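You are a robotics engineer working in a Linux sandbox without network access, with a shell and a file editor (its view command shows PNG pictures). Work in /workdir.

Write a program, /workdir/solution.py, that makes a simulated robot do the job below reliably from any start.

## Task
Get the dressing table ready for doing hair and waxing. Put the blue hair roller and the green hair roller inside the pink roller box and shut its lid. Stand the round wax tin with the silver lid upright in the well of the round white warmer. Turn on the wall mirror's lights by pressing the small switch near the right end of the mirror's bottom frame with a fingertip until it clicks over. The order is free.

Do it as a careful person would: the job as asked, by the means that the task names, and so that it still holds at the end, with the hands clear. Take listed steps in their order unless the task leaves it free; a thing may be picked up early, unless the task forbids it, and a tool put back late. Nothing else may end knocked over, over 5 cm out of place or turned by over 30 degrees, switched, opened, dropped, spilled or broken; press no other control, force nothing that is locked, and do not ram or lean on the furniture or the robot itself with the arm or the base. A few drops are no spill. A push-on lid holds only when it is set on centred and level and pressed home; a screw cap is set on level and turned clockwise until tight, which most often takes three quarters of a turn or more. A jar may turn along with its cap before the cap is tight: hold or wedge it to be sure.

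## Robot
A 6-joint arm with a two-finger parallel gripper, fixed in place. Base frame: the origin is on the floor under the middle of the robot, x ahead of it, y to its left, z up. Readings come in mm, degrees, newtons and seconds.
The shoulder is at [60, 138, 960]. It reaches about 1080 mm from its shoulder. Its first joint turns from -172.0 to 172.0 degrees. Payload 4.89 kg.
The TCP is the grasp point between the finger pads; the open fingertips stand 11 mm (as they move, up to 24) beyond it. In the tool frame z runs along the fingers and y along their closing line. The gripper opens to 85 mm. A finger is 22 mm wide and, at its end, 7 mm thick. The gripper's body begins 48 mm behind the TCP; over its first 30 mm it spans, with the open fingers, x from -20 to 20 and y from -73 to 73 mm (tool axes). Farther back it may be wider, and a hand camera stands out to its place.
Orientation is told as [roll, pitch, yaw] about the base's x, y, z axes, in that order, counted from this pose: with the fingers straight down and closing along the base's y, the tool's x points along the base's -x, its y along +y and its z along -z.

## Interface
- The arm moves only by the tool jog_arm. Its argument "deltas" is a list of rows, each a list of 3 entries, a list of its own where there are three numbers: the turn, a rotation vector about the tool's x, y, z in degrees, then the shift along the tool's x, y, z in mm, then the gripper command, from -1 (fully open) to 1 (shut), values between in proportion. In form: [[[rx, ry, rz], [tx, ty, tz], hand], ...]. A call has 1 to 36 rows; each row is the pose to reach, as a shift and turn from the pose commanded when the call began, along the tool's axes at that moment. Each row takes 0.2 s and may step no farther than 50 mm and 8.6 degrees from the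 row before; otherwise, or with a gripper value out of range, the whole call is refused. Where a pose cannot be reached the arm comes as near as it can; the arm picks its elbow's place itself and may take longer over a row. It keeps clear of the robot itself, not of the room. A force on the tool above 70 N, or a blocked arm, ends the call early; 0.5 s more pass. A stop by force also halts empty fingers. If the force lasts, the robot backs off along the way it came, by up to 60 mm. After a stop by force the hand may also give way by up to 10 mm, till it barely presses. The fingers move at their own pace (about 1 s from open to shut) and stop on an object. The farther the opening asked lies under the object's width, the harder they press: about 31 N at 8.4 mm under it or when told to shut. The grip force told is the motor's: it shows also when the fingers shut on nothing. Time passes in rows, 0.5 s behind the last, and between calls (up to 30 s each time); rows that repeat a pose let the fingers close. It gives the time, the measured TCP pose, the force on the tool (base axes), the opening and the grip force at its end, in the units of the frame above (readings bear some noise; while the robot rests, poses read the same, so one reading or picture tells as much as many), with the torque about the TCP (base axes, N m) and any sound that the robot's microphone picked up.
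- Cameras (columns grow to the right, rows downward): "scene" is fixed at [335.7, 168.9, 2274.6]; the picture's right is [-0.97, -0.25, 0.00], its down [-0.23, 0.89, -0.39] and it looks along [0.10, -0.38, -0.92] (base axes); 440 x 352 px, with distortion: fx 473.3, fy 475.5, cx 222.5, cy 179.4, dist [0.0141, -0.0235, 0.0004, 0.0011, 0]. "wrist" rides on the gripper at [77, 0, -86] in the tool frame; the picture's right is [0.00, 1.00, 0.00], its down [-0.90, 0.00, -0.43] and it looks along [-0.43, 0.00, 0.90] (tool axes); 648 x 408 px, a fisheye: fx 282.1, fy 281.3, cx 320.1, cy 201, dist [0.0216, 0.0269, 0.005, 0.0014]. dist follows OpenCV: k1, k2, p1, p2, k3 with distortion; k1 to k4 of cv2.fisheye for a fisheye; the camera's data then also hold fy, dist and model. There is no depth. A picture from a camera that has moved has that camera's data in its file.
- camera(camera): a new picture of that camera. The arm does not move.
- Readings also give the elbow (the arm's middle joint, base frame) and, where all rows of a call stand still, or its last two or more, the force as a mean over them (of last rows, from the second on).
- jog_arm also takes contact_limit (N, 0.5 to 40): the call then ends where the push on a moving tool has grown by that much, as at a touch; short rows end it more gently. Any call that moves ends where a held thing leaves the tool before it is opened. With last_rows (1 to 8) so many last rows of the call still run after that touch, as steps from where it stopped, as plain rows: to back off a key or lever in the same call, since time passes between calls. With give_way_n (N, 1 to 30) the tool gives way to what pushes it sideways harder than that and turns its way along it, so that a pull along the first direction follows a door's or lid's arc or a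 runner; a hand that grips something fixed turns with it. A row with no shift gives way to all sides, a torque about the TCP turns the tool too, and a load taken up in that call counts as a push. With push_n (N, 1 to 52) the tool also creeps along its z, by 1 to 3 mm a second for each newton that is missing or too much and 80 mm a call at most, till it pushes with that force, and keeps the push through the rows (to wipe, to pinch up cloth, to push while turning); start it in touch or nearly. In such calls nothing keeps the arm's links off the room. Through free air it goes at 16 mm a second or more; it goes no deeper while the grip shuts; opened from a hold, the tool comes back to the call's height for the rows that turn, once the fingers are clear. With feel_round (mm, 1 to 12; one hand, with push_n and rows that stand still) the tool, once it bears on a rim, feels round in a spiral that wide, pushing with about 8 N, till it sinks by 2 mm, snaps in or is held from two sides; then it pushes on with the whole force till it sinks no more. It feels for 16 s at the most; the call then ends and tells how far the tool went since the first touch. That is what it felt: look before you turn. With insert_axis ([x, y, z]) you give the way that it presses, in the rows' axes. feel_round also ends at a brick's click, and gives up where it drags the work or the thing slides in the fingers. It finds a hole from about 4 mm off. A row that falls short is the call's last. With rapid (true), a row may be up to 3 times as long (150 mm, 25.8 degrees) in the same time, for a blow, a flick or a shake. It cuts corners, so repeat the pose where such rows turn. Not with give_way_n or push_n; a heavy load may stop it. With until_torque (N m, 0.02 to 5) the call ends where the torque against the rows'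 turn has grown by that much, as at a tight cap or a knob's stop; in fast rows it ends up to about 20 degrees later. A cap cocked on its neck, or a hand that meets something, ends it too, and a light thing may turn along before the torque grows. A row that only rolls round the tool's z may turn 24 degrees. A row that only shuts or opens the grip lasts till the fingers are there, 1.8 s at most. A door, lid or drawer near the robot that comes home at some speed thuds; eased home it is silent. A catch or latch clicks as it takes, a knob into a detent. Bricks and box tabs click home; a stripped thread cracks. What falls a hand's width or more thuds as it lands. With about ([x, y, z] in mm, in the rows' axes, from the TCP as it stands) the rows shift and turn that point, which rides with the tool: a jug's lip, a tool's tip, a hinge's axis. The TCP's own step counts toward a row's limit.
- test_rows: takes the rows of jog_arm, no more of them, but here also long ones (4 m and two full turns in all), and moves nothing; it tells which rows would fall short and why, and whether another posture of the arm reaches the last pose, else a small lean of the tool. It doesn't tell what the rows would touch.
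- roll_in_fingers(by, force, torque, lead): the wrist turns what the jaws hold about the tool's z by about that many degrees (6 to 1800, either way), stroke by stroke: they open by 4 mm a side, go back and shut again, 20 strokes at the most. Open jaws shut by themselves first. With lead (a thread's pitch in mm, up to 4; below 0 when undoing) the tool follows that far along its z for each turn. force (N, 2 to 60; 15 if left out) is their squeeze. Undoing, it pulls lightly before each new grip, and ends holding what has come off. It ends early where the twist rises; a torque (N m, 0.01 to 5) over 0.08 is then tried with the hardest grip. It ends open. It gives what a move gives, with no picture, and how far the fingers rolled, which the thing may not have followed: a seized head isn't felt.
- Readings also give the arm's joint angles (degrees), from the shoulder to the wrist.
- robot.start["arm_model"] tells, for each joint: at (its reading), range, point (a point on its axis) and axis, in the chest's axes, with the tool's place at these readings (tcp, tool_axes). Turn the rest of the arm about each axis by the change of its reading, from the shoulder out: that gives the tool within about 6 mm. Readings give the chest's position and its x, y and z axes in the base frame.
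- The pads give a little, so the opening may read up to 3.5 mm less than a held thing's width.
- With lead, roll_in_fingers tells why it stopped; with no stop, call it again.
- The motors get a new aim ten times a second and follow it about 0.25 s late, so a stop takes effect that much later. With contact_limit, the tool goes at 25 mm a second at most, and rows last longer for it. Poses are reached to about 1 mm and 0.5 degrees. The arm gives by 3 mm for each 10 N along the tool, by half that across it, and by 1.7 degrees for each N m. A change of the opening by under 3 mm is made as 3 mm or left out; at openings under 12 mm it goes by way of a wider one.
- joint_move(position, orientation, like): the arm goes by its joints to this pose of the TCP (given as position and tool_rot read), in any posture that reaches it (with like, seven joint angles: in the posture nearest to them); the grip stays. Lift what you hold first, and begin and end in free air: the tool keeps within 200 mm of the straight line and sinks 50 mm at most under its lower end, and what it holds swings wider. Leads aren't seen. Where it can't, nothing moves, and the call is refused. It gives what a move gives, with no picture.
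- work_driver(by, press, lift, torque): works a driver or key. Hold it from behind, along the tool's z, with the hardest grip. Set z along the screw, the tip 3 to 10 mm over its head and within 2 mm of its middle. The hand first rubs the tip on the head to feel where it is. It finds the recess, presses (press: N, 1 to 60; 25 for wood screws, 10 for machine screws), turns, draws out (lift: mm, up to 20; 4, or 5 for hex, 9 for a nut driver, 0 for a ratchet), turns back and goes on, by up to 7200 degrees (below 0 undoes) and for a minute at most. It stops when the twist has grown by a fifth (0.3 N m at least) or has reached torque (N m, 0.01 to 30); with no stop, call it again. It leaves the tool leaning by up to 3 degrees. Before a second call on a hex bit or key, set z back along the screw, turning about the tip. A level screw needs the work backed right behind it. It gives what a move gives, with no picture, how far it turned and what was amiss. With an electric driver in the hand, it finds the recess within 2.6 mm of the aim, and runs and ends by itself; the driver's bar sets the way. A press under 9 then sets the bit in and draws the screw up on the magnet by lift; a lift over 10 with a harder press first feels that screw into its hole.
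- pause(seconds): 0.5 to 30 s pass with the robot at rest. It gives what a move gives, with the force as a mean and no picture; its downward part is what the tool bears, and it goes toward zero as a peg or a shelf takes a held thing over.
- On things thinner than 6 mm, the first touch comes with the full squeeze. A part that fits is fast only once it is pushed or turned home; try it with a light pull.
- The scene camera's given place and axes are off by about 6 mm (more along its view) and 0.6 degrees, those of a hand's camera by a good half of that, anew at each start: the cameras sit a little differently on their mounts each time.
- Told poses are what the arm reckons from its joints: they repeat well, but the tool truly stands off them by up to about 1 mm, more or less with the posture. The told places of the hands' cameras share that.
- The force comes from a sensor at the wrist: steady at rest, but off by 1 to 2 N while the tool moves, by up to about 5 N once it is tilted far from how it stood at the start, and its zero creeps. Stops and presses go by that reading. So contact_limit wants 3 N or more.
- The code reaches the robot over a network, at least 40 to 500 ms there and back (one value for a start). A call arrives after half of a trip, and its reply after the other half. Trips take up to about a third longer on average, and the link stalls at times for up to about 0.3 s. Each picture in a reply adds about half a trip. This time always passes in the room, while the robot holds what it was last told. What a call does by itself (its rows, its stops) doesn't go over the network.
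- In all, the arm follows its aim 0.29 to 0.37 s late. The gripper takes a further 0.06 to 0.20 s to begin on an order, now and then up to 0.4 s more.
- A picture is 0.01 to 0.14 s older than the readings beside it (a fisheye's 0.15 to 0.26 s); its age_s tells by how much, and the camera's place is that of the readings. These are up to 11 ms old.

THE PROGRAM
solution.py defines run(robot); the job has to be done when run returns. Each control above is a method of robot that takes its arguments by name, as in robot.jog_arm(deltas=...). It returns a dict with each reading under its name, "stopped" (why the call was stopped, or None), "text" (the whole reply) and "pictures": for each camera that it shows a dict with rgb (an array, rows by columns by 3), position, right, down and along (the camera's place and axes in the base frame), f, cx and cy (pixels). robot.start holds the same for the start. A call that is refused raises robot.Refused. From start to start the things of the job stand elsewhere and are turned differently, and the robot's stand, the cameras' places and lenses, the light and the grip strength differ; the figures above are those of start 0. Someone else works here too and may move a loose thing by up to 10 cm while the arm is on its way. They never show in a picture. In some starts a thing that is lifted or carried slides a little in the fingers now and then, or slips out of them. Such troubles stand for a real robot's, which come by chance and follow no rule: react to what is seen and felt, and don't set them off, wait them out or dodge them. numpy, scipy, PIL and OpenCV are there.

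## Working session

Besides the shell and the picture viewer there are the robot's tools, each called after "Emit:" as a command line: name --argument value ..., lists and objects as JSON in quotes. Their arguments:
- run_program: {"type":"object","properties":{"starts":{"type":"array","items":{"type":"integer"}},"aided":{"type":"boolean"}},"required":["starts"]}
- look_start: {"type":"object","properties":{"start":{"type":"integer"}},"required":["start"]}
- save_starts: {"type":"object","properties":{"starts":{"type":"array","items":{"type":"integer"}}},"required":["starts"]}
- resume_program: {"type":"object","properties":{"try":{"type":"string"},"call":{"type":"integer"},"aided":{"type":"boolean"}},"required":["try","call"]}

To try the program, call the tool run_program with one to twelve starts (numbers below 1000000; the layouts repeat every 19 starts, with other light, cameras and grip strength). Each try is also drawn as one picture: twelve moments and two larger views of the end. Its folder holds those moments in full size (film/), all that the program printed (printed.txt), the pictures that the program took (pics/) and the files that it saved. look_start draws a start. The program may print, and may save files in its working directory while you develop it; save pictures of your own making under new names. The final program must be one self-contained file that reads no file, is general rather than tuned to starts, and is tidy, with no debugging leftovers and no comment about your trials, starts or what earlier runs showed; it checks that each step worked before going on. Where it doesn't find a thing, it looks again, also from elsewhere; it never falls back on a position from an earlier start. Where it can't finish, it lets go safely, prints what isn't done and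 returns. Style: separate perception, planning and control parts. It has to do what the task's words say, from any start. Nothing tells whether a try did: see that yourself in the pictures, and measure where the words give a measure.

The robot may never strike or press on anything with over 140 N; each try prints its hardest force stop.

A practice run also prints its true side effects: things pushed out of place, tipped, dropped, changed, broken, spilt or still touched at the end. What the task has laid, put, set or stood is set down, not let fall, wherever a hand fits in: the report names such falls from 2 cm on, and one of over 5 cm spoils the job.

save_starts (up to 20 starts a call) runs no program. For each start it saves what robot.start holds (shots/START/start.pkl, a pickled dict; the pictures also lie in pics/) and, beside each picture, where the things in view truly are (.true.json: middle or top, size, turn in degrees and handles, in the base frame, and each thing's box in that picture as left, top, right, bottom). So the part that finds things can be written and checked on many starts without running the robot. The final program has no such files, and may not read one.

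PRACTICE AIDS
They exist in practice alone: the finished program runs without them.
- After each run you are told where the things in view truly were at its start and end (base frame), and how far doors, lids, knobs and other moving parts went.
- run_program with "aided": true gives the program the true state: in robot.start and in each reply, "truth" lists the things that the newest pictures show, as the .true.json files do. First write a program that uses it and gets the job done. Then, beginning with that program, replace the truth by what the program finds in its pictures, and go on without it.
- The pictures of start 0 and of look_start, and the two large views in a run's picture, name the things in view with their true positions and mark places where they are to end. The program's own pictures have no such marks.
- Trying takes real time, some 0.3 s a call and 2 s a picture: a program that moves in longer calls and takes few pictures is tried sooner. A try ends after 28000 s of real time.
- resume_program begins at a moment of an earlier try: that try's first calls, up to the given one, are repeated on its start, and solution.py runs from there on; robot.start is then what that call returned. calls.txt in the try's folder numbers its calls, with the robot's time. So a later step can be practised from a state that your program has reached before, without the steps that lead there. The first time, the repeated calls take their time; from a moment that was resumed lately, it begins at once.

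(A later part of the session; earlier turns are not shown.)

Emit:
run_program --starts '[1]' --aided true

```text
start 1: the program ran to its end; ended at 92 s after 57 calls; force stops 0; side effects: none; picture: runs/008_start1/film.png
truly, at the start (base frame, mm): hair roller middle [453.0, 495.0, 811.0], turned -142.0 degrees; roller box top [587.0, 490.0, 827.0], turned -90.0 degrees; hair roller middle [454.0, 414.0, 811.0], turned -103.0 degrees; roller box lid middle [695.0, 490.0, 903.0], turned to 100.0 degrees (shut 0.0, open 100.0); honey wax tin middle [380.0, 360.0, 816.0], turned -90.0 degrees; wax warmer well top [600.0, 280.0, 815.0], turned -90.0 degrees; mirror light switch middle [762.0, -137.0, 1110.0], turned to -0.0 degrees (shut 0.0, open 40.0)
truly, at the end (base frame, mm): hair roller middle [453.0, 495.0, 811.0], turned -142.0 degrees; roller box top [587.0, 490.0, 827.0], turned -90.0 degrees; hair roller middle [454.0, 414.0, 811.0], turned -103.0 degrees; roller box lid middle [695.0, 490.0, 903.0], turned to 100.0 degrees (shut 0.0, open 100.0); honey wax tin middle [602.0, 281.0, 851.0], turned -91.0 degrees; mirror light switch middle [762.0, -137.0, 1110.0], turned to -0.0 degrees (shut 0.0, open 40.0); honey wax tin lid middle [602.0, 281.0, 883.0], turned -91.0 degrees; wax warmer middle [600.0, 280.0, 822.0], turned -90.0 degrees; wax warmer dial middle [517.0, 280.0, 820.0], turned to 0.0 degrees (shut 0.0, open 180.0); wax warmer cord middle [711.0, 199.0, 827.0]; curling iron key middle [590.0, 105.0, 815.0], slid to -0.0 (shut 0.0, open 3.0); curling iron cord middle [700.0, 104.0, 854.0]; hair roller middle [610.0, 490.0, 860.0], turned -90.0 degrees; curling iron plug middle [779.0, 130.0, 942.0], turned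 -90.0 degrees; wax warmer plug middle [779.0, 130.0, 897.0], turned -90.0 degrees; roller box switch middle [482.0, 433.0, 805.0], turned to 0.0 degrees (shut 0.0, open 40.0)
truly, parts that move: roller box lid turns from 0 (shut) to 100 (open) degrees: 100 at the start, 100 to 100 on the way, 100 at the end; mirror light switch turns from 0 (shut) to 40 (open) degrees: -0 at the start, -0 to -0 on the way, -0 at the end; wax warmer dial turns from 0 (shut) to 180 (open) degrees: 0 at the start, 0 to 0 on the way, 0 at the end; curling clamp turns from 0 (shut) to 18 (open) degrees: -0 at the start, -0 to -0 on the way, -0 at the end; wide dresser drawer slides from 0 (shut) to 336 (open) mm: 0 at the start, 0 to 0 on the way, 0 at the end; curling iron key slides from 0 (shut) to 3 (open) mm: -0 at the start, -0 to -0 on the way, -0 at the end; roller box switch turns from 0 (shut) to 40 (open) degrees: 0 at the start, 0 to 0 on the way, 0 at the end
'yaw': -103.0, 'tilt': 0, 'foot_top_z': [780.0, 842.0]}, {'name': 'roller box lid', 'centre': [695.0, 490.0, 903.0], 'handles': [[719.0, 490.0, 969.0]], 'moves': 'turns', 'axis': [0.0, 1.0, 0.0], 'pivot': [649.0, 490.0, 846.0], 'now': 100.0, 'shut_open': [0.0, 100.0]}, {'name': 'honey wax tin', 'centre': [602.0, 281.0, 851.0], 'size': [76.0, 76.0, 72.0], 'yaw': -91.0, 'tilt': 0, 'foot_top_z': [815.0, 887.0]}, {'name': 'wax warmer well', 'top': [600.0, 280.0, 815.0], 'size': [90.0, 90.0], 'yaw': -90.0}, {'name': 'mirror light switch', 'centre': [762.0, -137.0, 1110.0], 'handles': [[756.0, -135.0, 1110.0]], 'moves': 'turns', 'axis': [0.0, 0.0, 1.0], 'pivot': [770.0, -140.0, 1110.0], 'now': -0.0, 'shut_open': [0.0, 40.0]}, {'name': 'honey wax tin lid', 'centre': [602.0, 281.0, 883.0], 'size': [76.0, 76.0, 13.0], 'yaw': -91.0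, 'tilt': 0, 'foot_top_z': [877.0, 890.0]}, {'name': 'wax warmer', 'centre': [600.0, 280.0, 822.0], 'size': [144.0, 140.0, 85.0], 'yaw': -90.0, 'tilt': 0, 'foot_top_z': [780.0, 865.0]}, {'name': 'wax warmer dial', 'centre': [517.0, 280.0, 820.0], 'handles': [[516.0, 280.0, 820.0]], 'moves': 'turns', 'axis': [1.0, 0.0, 0.0], 'pivot': [528.0, 280.0, 820.0], 'now': 0.0, 'shut_open': [0.0, 180.0]}, {'name': 'wax warmer cord', 'centre': [711.0, 199.0, 827.0], 'corners': [[759.0, 130.0, 897.0], [689.0, 292.0, 787.0], [673.0, 280.0, 792.0], [729.0, 130.0, 886.0]], 'top_z': 898.0}, {'name': 'curling iron key', 'centre': [590.0, 105.0, 815.0], 'handles': [[590.0, 105.0, 817.0]], 'moves': 'slides', 'axis': [-0.01, 0.0, -1.0], 'now': -0.0, 'shut_open': [0.0, 3.0]}, {'name': 'curling iron cord', 'centre': [700.0, 104.0, 854.0], 'corners': [[759.0, 130.0, 943.0], [759.0, 130.0, 943.0], [621.0, 105.0, 796.0], [621.0, 105.0, 796.0]], 'top_z': 943.0}, {'name': 'roller box switch', 'centre': [482.0, 433.0, 805.0], 'handles': [[476.0, 435.0, 805.0]], 'moves': 'turns', 'axis': [0.0, 0.0, 1.0], 'pivot': [490.0, 430.0, 805.0], 'now': 0.0, 'shut_open': [0.0, 40.0]}, {'name': 'hair roller', 'centre': [610.0, 490.0, 860.0], 'size': [32.0, 32.0, 62.0], 'yaw': -90.0, 'tilt': 0, 'foot_top_z': [829.0, 891.0]}, {'name': 'curling iron', 'centre': [472.0, 105.0, 797.0], 'size': [60.0, 295.0, 34.0], 'yaw': -90.0, 'tilt': 0, 'foot_top_z': [779.0, 815.0], 'handles': [[560.0, 105.0, 796.0]]}], 'pictures': {}}
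at [600.8, 280.1, 950.6] [0.1, 0.3, 0.1] err [0.8 0.1 0.6] F [0.2, -0.6, -1.0] w 85.3 0.1  
    [('tin', [15.0, -209.0, 851.0], 0), ('lid', [15.0, -209.0, 883.0], 0)]
```

```bash
cd /workdir; tail -n +2 runs/008_start1/printed.txt | cut -c1-420; cat runs/008_start1/calls.txt | head -8 | cut -c1-200
```

```text
cabinet [-149.51622437  160.07989893 1058.98857957] stopped in row 11: the force on the tool changed by as much as was asked; the commanded pose now lies on the row's line, as far along as the tool got
818 76.2 [-0.03, -0.15, 0.23] [0.61, -0.56, -2.56] [0.1, 0.07, -0.01]
    [('tin', [-207.0, -130.0, 823.0], 0), ('lid', [-207.0, -130.0, 855.0], 0)]
824 76.2 [-0.56, 0.05, 0.71] [-0.4, 0.38, -2.91] [-0.08, -0.09, -0.01]
    [('tin', [-207.0, -130.0, 823.0], 1), ('lid', [-207.0, -130.0, 855.0], 1)]
828 76.2 [0.52, -0.02, 0.27] [0.72, -0.51, -3.12] [0.08, 0.11, -0.01]
    [('tin', [-207.0, -130.0, 824.0], 0), ('lid', [-207.0, -130.0, 856.0], 0)]
832 76.2 [-0.33, -0.3, 0.05] [-0.03, -0.04, -1.98] [-0.01, 0.05, -0.01]
    [('tin', [-205.0, -130.0, 824.0], 1), ('lid', [-205.0, -129.0, 856.0], 1)]
835 76.2 [-0.42, -0.44, -0.37] [0.38, -1.27, -2.66] [0.18, 0.03, -0.01]
    [('tin', [-205.0, -129.0, 824.0], 0), ('lid', [-205.0, -129.0, 856.0], 0)]
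    [('tin', [-205.0, -130.0, 816.0], 0), ('lid', [-205.0, -130.0, 848.0], 0)]
    [('tin', [-206.0, -130.0, 919.0], 1), ('lid', [-206.0, -130.0, 952.0], 1)]
    [('tin', [15.0, -209.0, 919.0], 0), ('lid', [15.0, -209.0, 951.0], 0)]
    [('tin', [15.0, -210.0, 875.0], 0), ('lid', [15.0, -210.0, 907.0], 0)]
[599.1, 280.1, 873.4] [0.0, -0.8, -2.3] stopped in row 14: the force on the tool changed by as much as was asked; the commanded pose now lies on the row's line, as far along as the tool got
    [('tin', [14.0, -210.0, 853.0], 0), ('lid', [14.0, -210.0, 885.0], 0)]
at [599.2, 280.1, 873.1] [-0.1, -0.1, 0.1] err [ 0.1  0.  -0.3] F [-0.1, -0.2, -2.7] w 84.3 0.1  
{'stopped': None, 'text': "clock: 90.0\nposition: [599.2, 280.1, 873.1]\ntool_rot: [-0.1, -0.1, 0.1]\nft_force: [-0.1, -0.2, -2.7]\nmean force: [0.06, -0.52, -2.49]\nwrist_torque: [0.04, -0.05, 0.0]\ngrip_width: 84.3\ngrip_force: 0.1\njoint angles: [14.7, 24.5, 0.0, 101.7, 126.4, 90.1, 14.7]\nelbow: [229.1, 52.0, 1346.9]\njoints allow a turn about the tool's z of: [160.0, -190.0]\nchest position: [0.0, 0.0, 960.1]\nc
at [600.8, 280.1, 950.6] [0.1, 0.3, 0.1] err [0.8 0.1 0.6] F [0.2, -0.6, -1.0] w 85.3 0.1  
    [('tin', [15.0, -209.0, 851.0], 0), ('lid', [15.0, -209.0, 883.0], 0)]
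1 1.6 s jog_arm
2 1.8 s test_rows
3 5.0 s jog_arm
4 7.9 s jog_arm
5 9.8 s jog_arm
6 13.7 s jog_arm
7 14.9 s jog_arm
8 16.9 s jog_arm
```

```bash
cd /workdir && ls && wc -l src/*.py && cat build.sh
```

```text
build.sh
data.py
dev.py
lib0.py
m1.py
mont.py
mounts.pkl
pics
runs
sheet.py
shots
sol_dev.py
solution.py
src
start0
summ.py
t1.py
t2.py
t3.py
t4.py
t5.py
t6.py
v
   13 src/00_head.py
  152 src/10_geom.py
  173 src/20_view.py
  169 src/30_find.py
  507 total
cat src/*.py > solution.py
```

```bash
cd /workdir && cat src/00_head.py src/10_geom.py src/20_view.py
```

```text
"""Ready the dressing table: rollers into their box, lid shut, wax tin into the warmer, mirror lights on.

Parts: geometry, perception (pictures -> places), planning (places -> hand poses),
control (hand poses -> robot calls) and the job itself. Lengths are in mm and angles in degrees.
"""
from dataclasses import dataclass, replace

import cv2
import numpy as np
from scipy import ndimage
from scipy.optimize import least_squares, minimize
from scipy.spatial.transform import Rotation

# ======================================================================================
# Geometry: the sizes of the things and of the hand
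# ======================================================================================

TABLE_Z = 780.0

ROLLER_RADIUS, ROLLER_LENGTH = 16.0, 62.0
TIN_RADIUS, TIN_HEIGHT, CAP_HEIGHT = 38.0, 75.0, 14.0
WELL_RADIUS, WARMER_RADIUS = 49.0, 68.0
WARMER_TOP, WELL_FLOOR = TABLE_Z + 85.0, TABLE_Z + 35.0

# The box frame stands under the middle of the tray: u (first axis) towards the hinge, v to the left.
BOX_FRONT, BOX_BACK, BOX_SIDE, LEDGE_TOP = -97.0, 61.0, 97.0, TABLE_Z + 46.0
TRAY_DEPTH, TRAY_WIDTH, TRAY_WALL = 57.0, 90.0, 3.0  # inner half sizes
TRAY_FLOOR, TRAY_RIM = TABLE_Z + 49.0, TABLE_Z + 65.0
HINGE_U, HINGE_Z = 62.0, TABLE_Z + 66.0
LID_LENGTH, LID_HEIGHT, LID_TAB, LID_OPEN = 124.0, 55.0, 18.0, 100.0

UP = np.array([0.0, 0.0, 1.0])
FINGERS_DOWN = np.diag([-1.0, 1.0, -1.0])
FULL_OPENING = 85.0


def turn(axis, degrees):
    return Rotation.from_euler(axis, degrees, degrees=True).as_matrix()


def unit(vector):
    return vector / (np.linalg.norm(vector, axis=-1, keepdims=True) + 1e-12)


@dataclass
class Pose:
    """A frame in the base frame: its origin and its axes as columns."""
    origin: np.ndarray
    axes: np.ndarray

    def to_base(self, points):
        return self.origin + np.asarray(points, float) @ self.axes.T

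    def to_local(self, points):
        return (np.asarray(points, float) - self.origin) @ self.axes

    def shifted(self, shift):
        return Pose(self.origin + shift, self.axes)

    @property
    def yaw(self):
        return np.degrees(np.arctan2(self.axes[1, 0], self.axes[0, 0]))


def level_frame(x, y, yaw):
    """A frame on the floor, so that its heights are those of the base frame."""
    return Pose(np.array([x, y, 0.0]), turn("z", yaw))


def circle(centre, radius, axis=UP, count=48):
    """Points on a circle and its tangents there."""
    first = unit(np.cross(axis, [0.0, 1.0, 0.0] if abs(axis[1]) < 0.9 else [1.0, 0.0, 0.0]))
    second = np.cross(axis, first)
    angle = np.linspace(0, 2 * np.pi, count, endpoint=False)[:, None]
    outward = np.cos(angle) * first + np.sin(angle) * second
    return centre + radius * outward, np.cross(axis, outward)


def segment(start, end, count):
    """Points on a straight line and its tangents there."""
    start, end = np.asarray(start, float), np.asarray(end, float)
    return np.linspace(start, end, count), np.tile(unit(end - start), (count, 1))


def joined(*curves):
    return tuple(np.vstack(part) for part in zip(*curves))


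def lattice(*axes):
    """All combinations of the values along each axis, one to a row."""
    return np.stack(np.meshgrid(*axes, indexing="ij"), axis=-1).reshape(-1, len(axes)).astype(float)


def lid_frame(box, angle):
    """The lid's frame at the hinge. Shut, its axes are the box's: it spans -LID_LENGTH to 0 in u."""
    return Pose(box.to_base([HINGE_U, 0.0, HINGE_Z]), box.axes @ turn("y", angle))


@dataclass
class Cylinder:
    centre: np.ndarray
    axis: np.ndarray
    radius: float
    length: float

    @property
    def upright(self):
        return abs(self.axis[2]) > 0.94

    def rims(self, count=24):
        ends = (self.centre + side * self.axis * self.length / 2 for side in (-1, 1))
        return np.vstack([circle(end, self.radius, self.axis, count)[0] for end in ends])

    def skin(self):
        ring = circle(self.centre, self.radius, self.axis, 24)[0]
        return np.vstack([ring + along * self.axis for along in np.linspace(-0.5, 0.5, 8) * self.length])

    def distance(self, points):
        offset = points - self.centre
        along = offset @ self.axis
        across = np.sqrt(np.maximum((offset ** 2).sum(axis=-1) - along ** 2, 0))
        return outside(np.stack([across - self.radius, np.abs(along) - self.length / 2], axis=-1))

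    def carried(self, old, new):
        """Where it is after riding along from one frame to another."""
        return replace(self, centre=new.to_base(old.to_local(self.centre)), axis=new.axes @ old.axes.T @ self.axis)


@dataclass
class Block:
    frame: Pose
    low: tuple
    high: tuple

    def distance(self, points):
        local = self.frame.to_local(points)
        return outside(np.maximum(np.array(self.low) - local, local - np.array(self.high)))


def outside(excess):
    """Signed distance from how far a point exceeds a shape's limits in each direction."""
    return np.linalg.norm(np.maximum(excess, 0), axis=-1) + np.minimum(excess.max(axis=-1), 0)


def standing(x, y, floor, radius, height):
    return Cylinder(np.array([x, y, floor + height / 2]), UP, radius, height)


def tip_reach(opening):
    """How far the fingertips stand beyond the TCP; each finger swings on a 57.5 mm link."""
    return np.sqrt(57.5 ** 2 - (opening / 2 - 5.5) ** 2) - 33.0


def hand_blocks(opening):
    """The gripper as blocks in the tool frame: (low corner, high corner)."""
    half, tip = opening / 2, tip_reach(opening)
    knuckle = max(half + 31, 60)
    side = [((-11, half, tip - 20), (11, half + 9, tip)),
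            ((-11, half, tip - 38), (11, half + 15, tip - 20)),
            ((-20, half, tip - 58), (20, half + 31, tip - 38)),
            ((-20, 0, -95), (20, knuckle, tip - 58))]
    mirrored = [((lo[0], -hi[1], lo[2]), (hi[0], -lo[1], hi[2])) for lo, hi in side]
    return np.array(side + mirrored + [((-38, -40, -142), (38, 40, -66))], float)


# ======================================================================================
# Perception: pictures
# ======================================================================================

# Balanced colours: hue, hue half width, range of saturation, range of value.
COLOURS = {"pink": (342, 14, (0.38, 0.74), (0.38, 3.0)),
           "mauve": (312, 32, (0.13, 0.40), (0.30, 1.2)),
           "blue": (220, 20, (0.50, 2.0), (0.07, 3.0)),
           "green": (125, 32, (0.42, 2.0), (0.05, 3.0)),
           "purple": (264, 18, (0.45, 2.0), (0.07, 3.0))}


def within(value, low, high):
    """1 inside a range and 0 outside, with soft ends."""
    return np.clip((value / low - 1) * 4 + 0.5, 0, 1) * np.clip((1 - value / high) * 6 + 0.5, 0, 1)


class View:
    """One picture with its camera model. Hand pictures also know what the gripper hides."""

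    def __init__(self, picture, tool=None, opening=FULL_OPENING):
        self.focal = np.array([picture["f"], picture["fy"]], float)
        self.centre = np.array([picture["cx"], picture["cy"]], float)
        self.dist = np.array(picture["dist"], float)
        self.fisheye = picture["model"] == "fisheye"
        axes = np.array([picture["right"], picture["down"], picture["along"]], float).T
        self.told = Pose(np.array(picture["position"], float), Rotation.from_matrix(axes).as_matrix())
        self.camera, self.tool, self.opening = self.told, tool, opening
        raw = np.asarray(picture["rgb"], np.float32)[..., :3]
        self.size = np.array(raw.shape[1::-1])
        self.in_frame = self._frame_mask()
        self.clear = self.in_frame & ~self._hand_mask(raw)
        self.rgb = self._balanced(cv2.GaussianBlur(raw, (0, 0), 0.7))
        self.grey = self.rgb.mean(axis=2)

    def mounted(self, mount):
        """Correct the told camera pose by a shift and a rotation vector in the camera's own axes."""
        self.camera = Pose(self.told.to_base(mount[:3]),
                           self.told.axes @ Rotation.from_rotvec(mount[3:], degrees=True).as_matrix())
        return self

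    def project(self, points):
        q = self.camera.to_local(points)
        k = self.dist
        if self.fisheye:
            across = np.hypot(q[..., 0], q[..., 1]) + 1e-9
            angle = np.minimum(np.arctan2(across, q[..., 2]), 1.6)
            a2 = angle ** 2
            bent = angle * (1 + a2 * (k[0] + a2 * (k[1] + a2 * (k[2] + a2 * k[3]))))
            flat = q[..., :2] * (bent / across)[..., None]
        else:
            depth = np.maximum(q[..., 2], 1.0)
            x, y = np.clip(q[..., 0] / depth, -1.5, 1.5), np.clip(q[..., 1] / depth, -1.5, 1.5)
            r2 = x * x + y * y
            gain = 1 + r2 * (k[0] + r2 * (k[1] + r2 * k[4]))
            flat = np.stack([x * gain + 2 * k[2] * x * y + k[3] * (r2 + 2 * x * x),
                             y * gain + 2 * k[3] * x * y + k[2] * (r2 + 2 * y * y)], axis=-1)
        return flat * self.focal + self.centre

    def rays(self, pixels):
        flat = ((np.asarray(pixels, float) - self.centre) / self.focal).reshape(-1, 1, 2)
        undistort = cv2.fisheye.undistortPoints if self.fisheye else cv2.undistortPoints
        flat = undistort(flat, np.eye(3), self.dist).reshape(-1, 2)
        return unit(np.c_[flat, np.ones(len(flat))] @ self.camera.axes.T)

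    def on_level(self, pixels, height):
        """Where the rays through these pixels meet a level plane."""
        rays, eye = self.rays(pixels), self.camera.origin
        return eye + rays * ((height - eye[2]) / np.minimum(rays[:, 2], -1e-3))[:, None]

    def normals(self, points, tangents):
        """Picture directions across a curve, to the right of its run as the camera sees it."""
        run = unit(self.project(points + 0.1 * tangents) - self.project(points - 0.1 * tangents))
        return np.stack([-run[..., 1], run[..., 0]], axis=-1)

    @staticmethod
    def sample(image, pixels):
        """Bilinear values of an image at any array of pixels; zero outside."""
        flat = np.asarray(pixels, np.float32).reshape(-1, 2)
        padded = np.pad(flat, ((0, -len(flat) % 512), (0, 0))).reshape(-1, 512, 2)
        values = cv2.remap(image.astype(np.float32, copy=False), padded, None, cv2.INTER_LINEAR)
        return values.reshape(-1, *image.shape[2:])[:len(flat)].reshape(pixels.shape[:-1] + image.shape[2:])

    def sees(self, pixels):
        return self.sample(self.clear, pixels) > 0.99

    def colour(self, name):
        """How well each pixel matches a named colour, from 0 to 1."""
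        hue, hue_width, saturation, value = COLOURS[name]
        h, s, v = np.moveaxis(cv2.cvtColor(self.rgb, cv2.COLOR_RGB2HSV), 2, 0)
        hue_off = np.abs((h - hue + 180) % 360 - 180)
        return (np.clip((hue_width - hue_off) / 6 + 0.5, 0, 1) * within(s, *saturation) * within(v, *value)
                * self.clear).astype(np.float32)

    def rectified(self, image, frame, first, second, third):
        """An image resampled on a plane of a frame (one coordinate a number, two arrays), and what is seen of it."""
        axes = [np.atleast_1d(axis) for axis in (first, second, third)]
        shape = [len(axis) for axis in axes if len(axis) > 1]
        pixels = self.project(frame.to_base(lattice(*axes))).reshape(*shape, 2)
        return self.sample(image, pixels), self.sees(pixels)

    def _frame_mask(self):
        x, y = np.meshgrid(np.arange(self.size[0]), np.arange(self.size[1]))
        spread = np.hypot((x - self.centre[0]) / self.focal[0], (y - self.centre[1]) / self.focal[1])
        return spread < 1.15 if self.fisheye else np.ones(x.shape, bool)

    def _hand_mask(self, raw):
        """Pixels of the gripper: near its modelled outline, and dark or bordering on dark."""
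        near = np.zeros(raw.shape[:2], np.uint8)
        if self.tool is None:
            return near > 0
        for low, high in hand_blocks(self.opening):
            grid = lattice(*np.linspace(low, high, 4).T)
            hull = cv2.convexHull(self.project(self.tool.to_base(grid)).astype(np.int32))
            cv2.fillConvexPoly(near, hull, 1)
        smooth = cv2.GaussianBlur(raw, (0, 0), 1.0)
        black = (smooth.max(axis=2) < 38) & (np.ptp(smooth, axis=2) < 12)
        dark = black.astype(np.uint8) & cv2.dilate(near, np.ones((29, 29), np.uint8))
        dark = cv2.morphologyEx(dark, cv2.MORPH_OPEN, np.ones((3, 3), np.uint8))
        labels = cv2.connectedComponents(dark)[1]
        body = np.isin(labels, np.setdiff1d(labels[-3], [0])).astype(np.uint8)
        body = cv2.morphologyEx(body, cv2.MORPH_CLOSE, np.ones((17, 17), np.uint8))
        return cv2.dilate(body, np.ones((9, 9), np.uint8)) > 0

    def _balanced(self, raw):
        """Colours relative to the pale surfaces that fill most of every picture."""
        pixels = raw[self.clear][::7]
        bright = pixels[pixels.sum(axis=1) > np.percentile(pixels.sum(axis=1), 50)]
        return raw / np.median(bright, axis=0).astype(np.float32)


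def edge_targets(view, points, tangents, reach):
    """Search across a projected curve for its edge: pixels, normals and weights (0 where none is seen)."""
    pixels, normals = view.project(points), view.normals(points, tangents)
    steps = np.arange(-reach - 1, reach + 1.01, 0.5)
    across = pixels[:, None] + steps[:, None] * normals[:, None]
    profile = view.sample(view.rgb, across)
    slope = np.linalg.norm(profile[:, 2:] - profile[:, :-2], axis=2) / np.sqrt(3)
    steps = steps[1:-1]
    peak = (slope[:, 1:-1] >= slope[:, :-2]) & (slope[:, 1:-1] >= slope[:, 2:])
    merit = peak * np.sqrt(slope[:, 1:-1]) * np.exp(-0.5 * (steps[1:-1] / (0.7 * reach)) ** 2)
    best, row = merit.argmax(axis=1) + 1, np.arange(len(points))
    before, top, after = (slope[row, best + i] for i in (-1, 0, 1))
    offset = steps[best] + 0.25 * (after - before) / np.maximum(2 * top - before - after, 1e-6)
    weight = np.clip((top - 0.008) / 0.04, 0, 1) * (merit.max(axis=1) > 0) * view.sees(across).all(axis=1)
    return pixels + np.clip(offset, -reach, reach)[:, None] * normals, normals, weight


def fit_edges(model, guess, spread, reaches=(6, 4, 2.5, 2.5)):
    """Fit a model's outline to edges. model(numbers) gives (view, points, tangents) for each view.

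    Gives the numbers and, for each view, the share of the outline in sight that lies on an edge.
    """
    guess, spread = np.array(guess, float), np.array(spread, float)
    numbers = guess

    def misses(trial):
        return [((view.project(points) - pixels) * normals).sum(axis=1)
                for (view, points, _), (pixels, normals, _) in zip(model(trial), targets)]

    def residuals(trial):
        edge = np.concatenate([miss * weight for miss, (_, _, weight) in zip(misses(trial), targets)])
        return np.r_[np.sign(edge) * np.sqrt(np.log1p((edge / scale) ** 2)), (trial - guess) / spread]

    for reach in reaches:
        scale = 0.25 * reach
        targets = [edge_targets(*part, reach) for part in model(numbers)]
        numbers = least_squares(residuals, numbers, x_scale=spread, max_nfev=12).x
    support = [((np.abs(miss) < 1.2) & (weight > 0.15)).sum() / max(view.sees(pixels).sum(), 0.3 * len(miss))
               for miss, (pixels, _, weight), (view, _, _) in zip(misses(numbers), targets, model(numbers))]
    return numbers, np.array(support)
```

```bash
cd /workdir && cat src/30_find.py; cat data.py; cat t6.py; cat lib0.py
```

```text
# ======================================================================================
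# Perception: the things
# ======================================================================================

def spot_box(views):
    """The open box's frame, roughly, from its pink ledge with the mauve lid behind; None if unseen."""
    across = np.linspace(-85, 85, 7)
    around = np.vstack([lattice([-128], across, [TABLE_Z]), lattice([-95, -70], [-122, 122], [LEDGE_TOP - 15])])
    marks = [("pink", 1.0, lattice([-89, -78, -68], across, [LEDGE_TOP])),
             ("pink", -0.5, lattice([-38, -15], across, [TRAY_FLOOR])),
             ("pink", -0.5, around),
             ("mauve", 0.6, lattice([105], across * 0.9, HINGE_Z + np.array([35, 85]))),
             ("mauve", -0.3, lattice([105], [-130, 130], HINGE_Z + np.array([35, 60, 85])))]
    maps = [{name: cv2.GaussianBlur(view.colour(name), (0, 0), 1.0) for name in ("pink", "mauve")} for view in views]

    def scores(poses):
        spin = np.exp(1j * np.radians(poses[:, 2:3]))
        total = np.zeros(len(poses))
        for name, weight, points in marks:
            flat = (points[:, 0] + 1j * points[:, 1]) * spin + poses[:, :1] + 1j * poses[:, 1:2]
            placed = np.stack([flat.real, flat.imag, np.broadcast_to(points[:, 2], flat.shape)], axis=-1)
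            pixels = [view.project(placed) for view in views]
            found = sum(View.sample(colours[name], px).sum(axis=1) for colours, px in zip(maps, pixels))
            seen = sum(view.sees(px).sum(axis=1) for view, px in zip(views, pixels))
            total += weight * found / np.maximum(seen, 0.7 * len(points))
        return total

    ledge = np.vstack([view.on_level(np.argwhere(colours["pink"] > 0.6)[:, ::-1], LEDGE_TOP)
                       for view, colours in zip(views, maps) if (colours["pink"] > 0.6).any()] or [np.zeros((0, 3))])
    ledge = np.unique(np.round(ledge[np.hypot(*ledge[:, :2].T) < 1250, :2] / 14) * 14, axis=0)
    if not len(ledge):
        return None
    poses = np.vstack([np.c_[ledge + 78 * turn("z", yaw)[:2, 0], np.full(len(ledge), yaw)] for yaw in range(-180, 180, 8)])
    # The box opens towards the robot; its image in the mirror opens the other way.
    poses = poses[np.cos(np.radians(poses[:, 2]) - np.arctan2(poses[:, 1], poses[:, 0])) > 0.1]
    best = poses[scores(poses).argmax()]
    for step in (4.0, 2.0, 1.0):
        poses = best + lattice(*[np.arange(-3, 4)] * 3) * [step, step, step / 2]
        merit = scores(poses)
        best = poses[merit.argmax()]
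    return level_frame(*best) if merit.max() > 0.8 else None


def fit_box(view, rough):
    """The box's frame, exactly, from the edges of its ledge and tray as seen from above the ledge."""
    rim_u, rim_v, ledge_z = TRAY_DEPTH + TRAY_WALL + 1, TRAY_WIDTH + TRAY_WALL, LEDGE_TOP - 3
    points, tangents = joined(
        segment([BOX_FRONT, -85, ledge_z], [BOX_FRONT, 85, ledge_z], 30),
        segment([-rim_u, -85, TRAY_RIM], [-rim_u, 85, TRAY_RIM], 20),
        *[segment([BOX_FRONT + 8, side * BOX_SIDE, ledge_z], [-68, side * BOX_SIDE, ledge_z], 14) for side in (-1, 1)],
        *[segment([-50, side * rim_v, TRAY_RIM], [50, side * rim_v, TRAY_RIM], 8) for side in (-1, 1)])

    def model(numbers):
        box = level_frame(*numbers)
        return [(view, box.to_base(points), tangents @ box.axes.T)]

    numbers, support = fit_edges(model, [*rough.origin[:2], rough.yaw], [8, 8, 3], (10, 6, 3, 2.5))
    return level_frame(*numbers) if support[0] > 0.5 else None


def find_table_edges(view, box):
    """The table's front edge (u) and left edge (v) in the box frame: its first long, plain borders."""
    def first_border(image, seen, places):
        fall = (image[:-3] - image[3:]) / (image[:-3] + image[3:] + 0.05)
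        both = seen[:-3] & seen[3:]
        strength = np.array([np.percentile(row[ok], 65) if ok.sum() > 25 else 0.0 for row, ok in zip(fall, both)])
        strong = np.flatnonzero(strength > max(0.08, 0.6 * strength.max()))
        if not len(strong):
            return None
        return places[strong[0] + strength[strong[0]:strong[0] + 5].argmax() + 1]

    u, v = np.arange(BOX_FRONT - 60, -600, -2.0), np.arange(-250, BOX_SIDE, 3.0)
    front = first_border(*view.rectified(view.grey, box, u, v, TABLE_Z), u)
    if front is None:
        return None
    u, v = np.linspace(front + 10, BOX_FRONT - 30, 60), np.arange(BOX_SIDE - 10, 500, 2.0)
    left = first_border(*(part.T for part in view.rectified(view.grey, box, u, v, TABLE_Z)), v)
    return None if left is None else (front, left)


def ring_peaks(views, frame, height, radii, u_range, v_range, step=2.0):
    """Middles of level rings with these radii at this height, best first: (place, score up to 1)."""
    margin = int(max(radii) / step) + 2
    u, v = (np.arange(low - margin * step, high + margin * step, step) for low, high in (u_range, v_range))
    total, count = (np.zeros((len(u) - 2 * margin, len(v) - 2 * margin), np.float32) for _ in range(2))
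    angles = np.linspace(0, np.pi, 20, endpoint=False)
    for view in views:
        image, seen = view.rectified(view.rgb, frame, u, v, height)
        seen = cv2.erode(seen.astype(np.float32), np.ones((3, 3)))
        along_u, along_v = np.gradient(image / (image.mean(axis=2, keepdims=True) + 0.3) * 2
                                       + np.log(image + 0.3), axis=(0, 1))
        for c, s in zip(np.cos(angles), np.sin(angles)):
            across = np.linalg.norm(c * along_u + s * along_v, axis=2)
            along = np.linalg.norm(c * along_v - s * along_u, axis=2)
            edge = np.clip((across - 1.5 * along) / (0.025 * step), 0, 1) * seen
            for reach in np.r_[radii, np.negative(radii)] / step:
                i, j = margin + round(reach * c), margin + round(reach * s)
                window = np.s_[i:i + total.shape[0], j:j + total.shape[1]]
                total += edge[window]
                count += seen[window]
    score = cv2.GaussianBlur(total / np.maximum(count, 1.7 * len(angles) * len(radii)), (0, 0), 0.6)
    peaks = np.argwhere(score == ndimage.maximum_filter(score, int(30 / step)))
    peaks = peaks[np.argsort(-score[tuple(peaks.T)])[:6]]
    return [(frame.to_base([u[margin + i], v[margin + j], height]), score[i, j]) for i, j in peaks]


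def warmer_rim(centre):
    return joined(circle(centre, WELL_RADIUS), circle(centre, WARMER_RADIUS))


def spot_warmer(views, box):
    """The middle of the warmer's rim, roughly: a pale ring round a dark well."""
    for view in views:
        for centre, score in ring_peaks([view], box, WARMER_TOP, (WELL_RADIUS, WARMER_RADIUS), (-350, 200), (-900, 300)):
            ring, well = (np.median(view.sample(view.grey, view.project(circle(centre, radius)[0])))
                          for radius in ((WELL_RADIUS + WARMER_RADIUS) / 2, 15))
            if score > 0.4 and ring > 0.8 and well < 0.75 * ring:
                return centre
    return None


def fit_warmer(view, rough, slack=14.0):
    """The middle of the rim as this one view tells it, height included; None if it is not there."""
    frame = level_frame(*rough[:2], 0.0)
    starts = [ring_peaks([view], frame, rough[2] + lift, (WELL_RADIUS, WARMER_RADIUS), *[(-slack, slack)] * 2, 1.0)[0]
              for lift in (-9, -6, -3, 0, 3, 6, 9)]
    centre, support = fit_edges(lambda c: [(view, *warmer_rim(c))], max(starts, key=lambda s: s[1])[0], [3, 3, 4], (4, 2.5))
    return centre if support[0] > 0.6 else None


def calibrate_mount(views, rough):
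    """How the hand camera really sits, and the warmer's place, from views of its rim with the hand turned."""
    spread = np.array([10, 10, 3, 3, 3, 3, 0.3, 0.3, 0.3])
    sightings = [(view, fit_warmer(view.mounted(np.zeros(6)), rough)) for view in views]
    sightings = [(view, view.told.to_local(centre)) for view, centre in sightings if centre is not None]
    if len(sightings) < 3:
        return None
    guess = np.r_[rough[:2], WARMER_TOP, np.zeros(6)]

    def disagreement(numbers):
        gaps = [view.mounted(numbers[3:]).camera.to_base(seen) - numbers[:3] for view, seen in sightings]
        return np.r_[np.ravel(gaps) / [0.6, 0.6, 1.2][0], (numbers - guess) / spread]

    numbers = least_squares(disagreement, guess).x
    return numbers, disagreement(numbers)[:3*len(sightings)].reshape(-1,3)*0.6


def tin_outline(view, top):
    """The cap's top edge and the tin's two sides as they stand out from this camera."""
    eye = view.camera.origin - top
    span = np.hypot(*eye[:2])
    curves = [circle(top, TIN_RADIUS, count=60)]
    if span > 1.3 * TIN_RADIUS:
        for side in (-1, 1):
            flank = top + TIN_RADIUS * turn("z", side * np.degrees(np.arccos(TIN_RADIUS / span))) @ unit(eye * [1, 1, 0])
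            curves.append(segment(flank - 8 * UP, flank - (TIN_HEIGHT - 8) * UP, 6))
    return joined(*curves)


def find_tin(views, frame, floor, u_range, v_range):
    """The tin standing on a floor of this height, its cap on; None if no such thing is seen."""
    height = floor + TIN_HEIGHT
    for rough, score in ring_peaks(views, frame, height, (TIN_RADIUS,), u_range, v_range, 1.5)[:3]:
        place, support = fit_edges(lambda p: [(view, *circle(np.r_[p, height], TIN_RADIUS, count=60)) for view in views],
                                   rough[:2], [3, 3], (3, 2))
        print('      tin cand',frame.to_local(np.r_[place,0]).round(1),round(float(score),2),support.round(2))
    return None


import pickle,glob,numpy as np,cv2,json,importlib
import sol_dev as S
from scipy.spatial.transform import Rotation as Rot
def tool(x): return S.Pose(np.array(x['position'],float),Rot.from_euler('xyz',x['tool_rot'],degrees=True).as_matrix()@S.FINGERS_DOWN)
def sets():
    for f in sorted(glob.glob('/workdir/runs/006_*/log.pkl')):
        d=pickle.load(open(f,'rb')); F=S.level_frame(d['o'][0],d['o'][1],d['a'])
        V={n:S.View(p,tool(l),l['grip_width']) for n,l,p,t in d['log']}
        yield f.split('/')[-2],F,V,d
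def starts(ids=None):
    ids=ids or sorted(int(x.split('/')[-1]) for x in glob.glob('/workdir/shots/*'))
    for s in ids:
        d=pickle.load(open(f'/workdir/shots/{s}/start.pkl','rb'))
        th=json.load(open(f'/workdir/shots/{s}/pics/000_scene.true.json'))['things']
        b=[t for t in th if t['name']=='roller box'][0]
        yield s,S.level_frame(b['top'][0],b['top'][1],b['yaw']+90),S.View(d['pictures']['scene']),S.View(d['pictures']['wrist'],tool(d),d['grip_width']),th
def show(v,g=150): return np.ascontiguousarray(np.clip(v.rgb[:,:,::-1]*g,0,255).astype(np.uint8))
def grid(ims,cols,name='a',sc=1):
    ims=list(ims)
    while len(ims)%cols: ims.append(np.zeros_like(ims[0]))
    im=np.vstack([np.hstack(ims[i:i+cols]) for i in range(0,len(ims),cols)])
    if sc!=1: im=cv2.resize(im,None,fx=sc,fy=sc,interpolation=cv2.INTER_AREA if sc<1 else cv2.INTER_CUBIC)
    cv2.imwrite(f'/workdir/v/{name}.png',im)
def ortho(v,F,z,ur,vr,res=1.,img=None):
    u,w=np.meshgrid(np.arange(ur[1],ur[0],-res),np.arange(vr[1],vr[0],-res),indexing='ij')
    px=v.project(F.to_base(np.stack([u,w,np.full(u.shape,z)],-1)))
    return v.sample(show(v) if img is None else img,px).astype(np.uint8)
from data import *
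from scipy.optimize import least_squares
import copy
np.set_printoptions(precision=2,suppress=True,linewidth=170)
a=np.radians(25.47); NOM=S.Pose(np.array([76.8,0,-85.8]),np.array([[0,-np.cos(a),-np.sin(a)],[1,0,0],[0,-np.sin(a),np.cos(a)]]))
def outline(sh):
    h,tip,xf,xb,y1,y2,zr,hb=sh; cs=[]
    for s in (-1,1):
        cs+=[S.segment([xf,s*(h+2.5),tip],[xf,s*(h+6),tip],4),S.segment([-6,s*h,tip],[7,s*h,tip],6),S.segment([xb,s*hb,tip-33],[xb,s*hb,tip-5],10),
             S.segment([xf,s*(h+y1),tip-34],[xf,s*(h+y1),tip-2],10),S.segment([xf,s*(h+y2),tip-34],[xf,s*(h+y2),tip-2],10),S.segment([xf,s*(h+3),zr],[xf,s*(h+6),zr],4)]
    return S.joined(*cs)
def prep(v):
    v=copy.copy(v); v.told=NOM; v.clear=v.in_frame; v.rgb=np.sqrt(v.rgb); return v
def coarse(v,P,T):
    v.mounted(np.zeros(6)); n=v.normals(P,T); G=S.lattice(np.arange(-9,9.1,.75),np.arange(-9,9.1,.75),np.arange(-9,9.1,1.5))
    px=v.project(P[None]-(G@NOM.axes.T)[:,None]); g=v.rgb.mean(2)
    sc=np.minimum(np.abs(v.sample(g,px+1.5*n)-v.sample(g,px-1.5*n)),0.15).mean(1); return np.r_[G[sc.argmax()],0,0,0]
vs=[prep(w) for s,F,sc,w,th in starts()]
sh=np.array([42.6,11,11,-11,2,7.3,-26.5,42.6])
M=[coarse(v,*outline(sh)) for v in vs]
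for it in range(3):
    P,T=outline(sh); sup=[]
    for i,v in enumerate(vs):
        m0=M[i].copy(); m0[3:]=0
        M[i],s=S.fit_edges(lambda m:[(v.mounted(m),P,T)],m0,[3,3,3,.3,.3,.3],(3,2.5,2)); sup.append(s[0])
    Ma=np.array(M); print('mean',Ma.mean(0),'sd',Ma.std(0),'sup',np.min(sup),np.mean(sup))
    tg=[S.edge_targets(v.mounted(m),P,T,2) for v,m in zip(vs,M)]
    def res(x):
        P,T=outline(x); return np.r_[np.concatenate([((v.project(P)-p)*n).sum(1)*w for v,(p,n,w) in zip(vs,tg)]),(x-sh)*.3]
    r=least_squares(res,sh,loss='cauchy',f_scale=.5); sh=r.x; print(sh,np.median(np.abs(r.fun)))
P,T=outline(sh)
MM={}
for n,F,V,d in sets():
    out=[]
    for k in ('overA','overB','warm0','warm1','tin0','mirF'):
        v=prep(V[k]); m,s=S.fit_edges(lambda m:[(v.mounted(m),P,T)],coarse(v,P,T),[3,3,3,.3,.3,.3],(3,2.5,2)); out.append(m)
    print(n,np.median(out,0),np.std(out,0)); m=np.median(out,0); MM[n]=m
    for mode in ('cam','tool'):
        E=[]
        for k,v in V.items():
            if mode=='tool': v.told=S.Pose(v.tool.to_base(NOM.origin),v.tool.axes@NOM.axes)
            v.mounted(m)
            if k[:4] in('warm',) or k=='overB':
                c=S.fit_warmer(v,F.to_base([13,-210,865]),5); E.append(F.to_local(c)-[13,-210,865])
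            if k[:3]=='tin' or k=='overA':
                c,s=S.fit_edges(lambda p:[(v,*S.circle(p,38,count=60))],F.to_base([-207,-130,855]),[3,3,3],(5,3,2)); E.append(F.to_local(c)-[-207,-130,855])
        print('  ',mode,*E)
pickle.dump(MM,open('mounts.pkl','wb'))
import numpy as np, json, pickle
from scipy.spatial.transform import Rotation as Rot
R0=np.diag([-1.,1.,-1.])
def rz(a): return Rot.from_euler('z',a,degrees=True).as_matrix()
def ry(a): return Rot.from_euler('y',a,degrees=True).as_matrix()
def rx(a): return Rot.from_euler('x',a,degrees=True).as_matrix()
class Arm:
    def __init__(s,robot):
        s.r=robot; s.take(robot.start); s.hand=-1.
        th=robot.start.get('truth')
    def take(s,x):
        s.last=x; s.p=np.array(x['position'],float)
        s.R=Rot.from_euler('xyz',x['tool_rot'],degrees=True).as_matrix()@R0
    def rows(s,poses,step=40,turn=7,hand=None):
        rows=[]; p0,Ra=s.p,s.R
        for p,R in poses:
            rv=Rot.from_matrix(Ra.T@R).as_rotvec()
            n=max(1,int(np.ceil(max(np.linalg.norm(p-p0)/step,np.degrees(np.linalg.norm(rv))/turn))))
            for i in range(1,n+1):
                rows.append((p0+(p-p0)*i/n,Ra@Rot.from_rotvec(rv*i/n).as_matrix()))
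            p0,Ra=p,R
        return rows
    def go(s,poses,step=40,turn=7,hand=None,hold=0,show=True,**k):
        if hand is not None: s.hand=hand
        rows=s.rows(poses,step,turn); rows+=[rows[-1]]*hold
        for i in range(0,len(rows),36):
            d=[[Rot.from_matrix(s.R.T@R).as_rotvec(degrees=True).tolist(),(s.R.T@(p-s.p)).tolist(),s.hand] for p,R in rows[i:i+36]]
            x=s.r.jog_arm(deltas=d,**k); s.take(x)
            if x['stopped']: print('STOP',x['text']); break
        if show: print('at',x['position'],x['tool_rot'],'err',(s.p-rows[-1][0]).round(1),'F',x['ft_force'],'w',x['grip_width'],x['grip_force'],list(x['pictures']) if x.get('pictures') else '', x.get('sound',''))
        return x
class Frame:
    def __init__(s,o,a): s.o=np.array([o[0],o[1],0.]); s.a=a; s.R=rz(a)
    def P(s,u,v,z): return s.o+s.R@np.array([u,v,z],float)
    def T(s,yaw=0,pitch=0,roll=0): return s.R@rz(yaw)@ry(pitch)@rx(roll)@R0
    def pose(s,u,v,z,yaw=0,pitch=0,roll=0): return s.P(u,v,z),s.T(yaw,pitch,roll)
def truth_frame(robot):
    b=[t for t in robot.start['truth'] if t['name']=='roller box'][0]
    return Frame(b['top'],b['yaw']+90)
```

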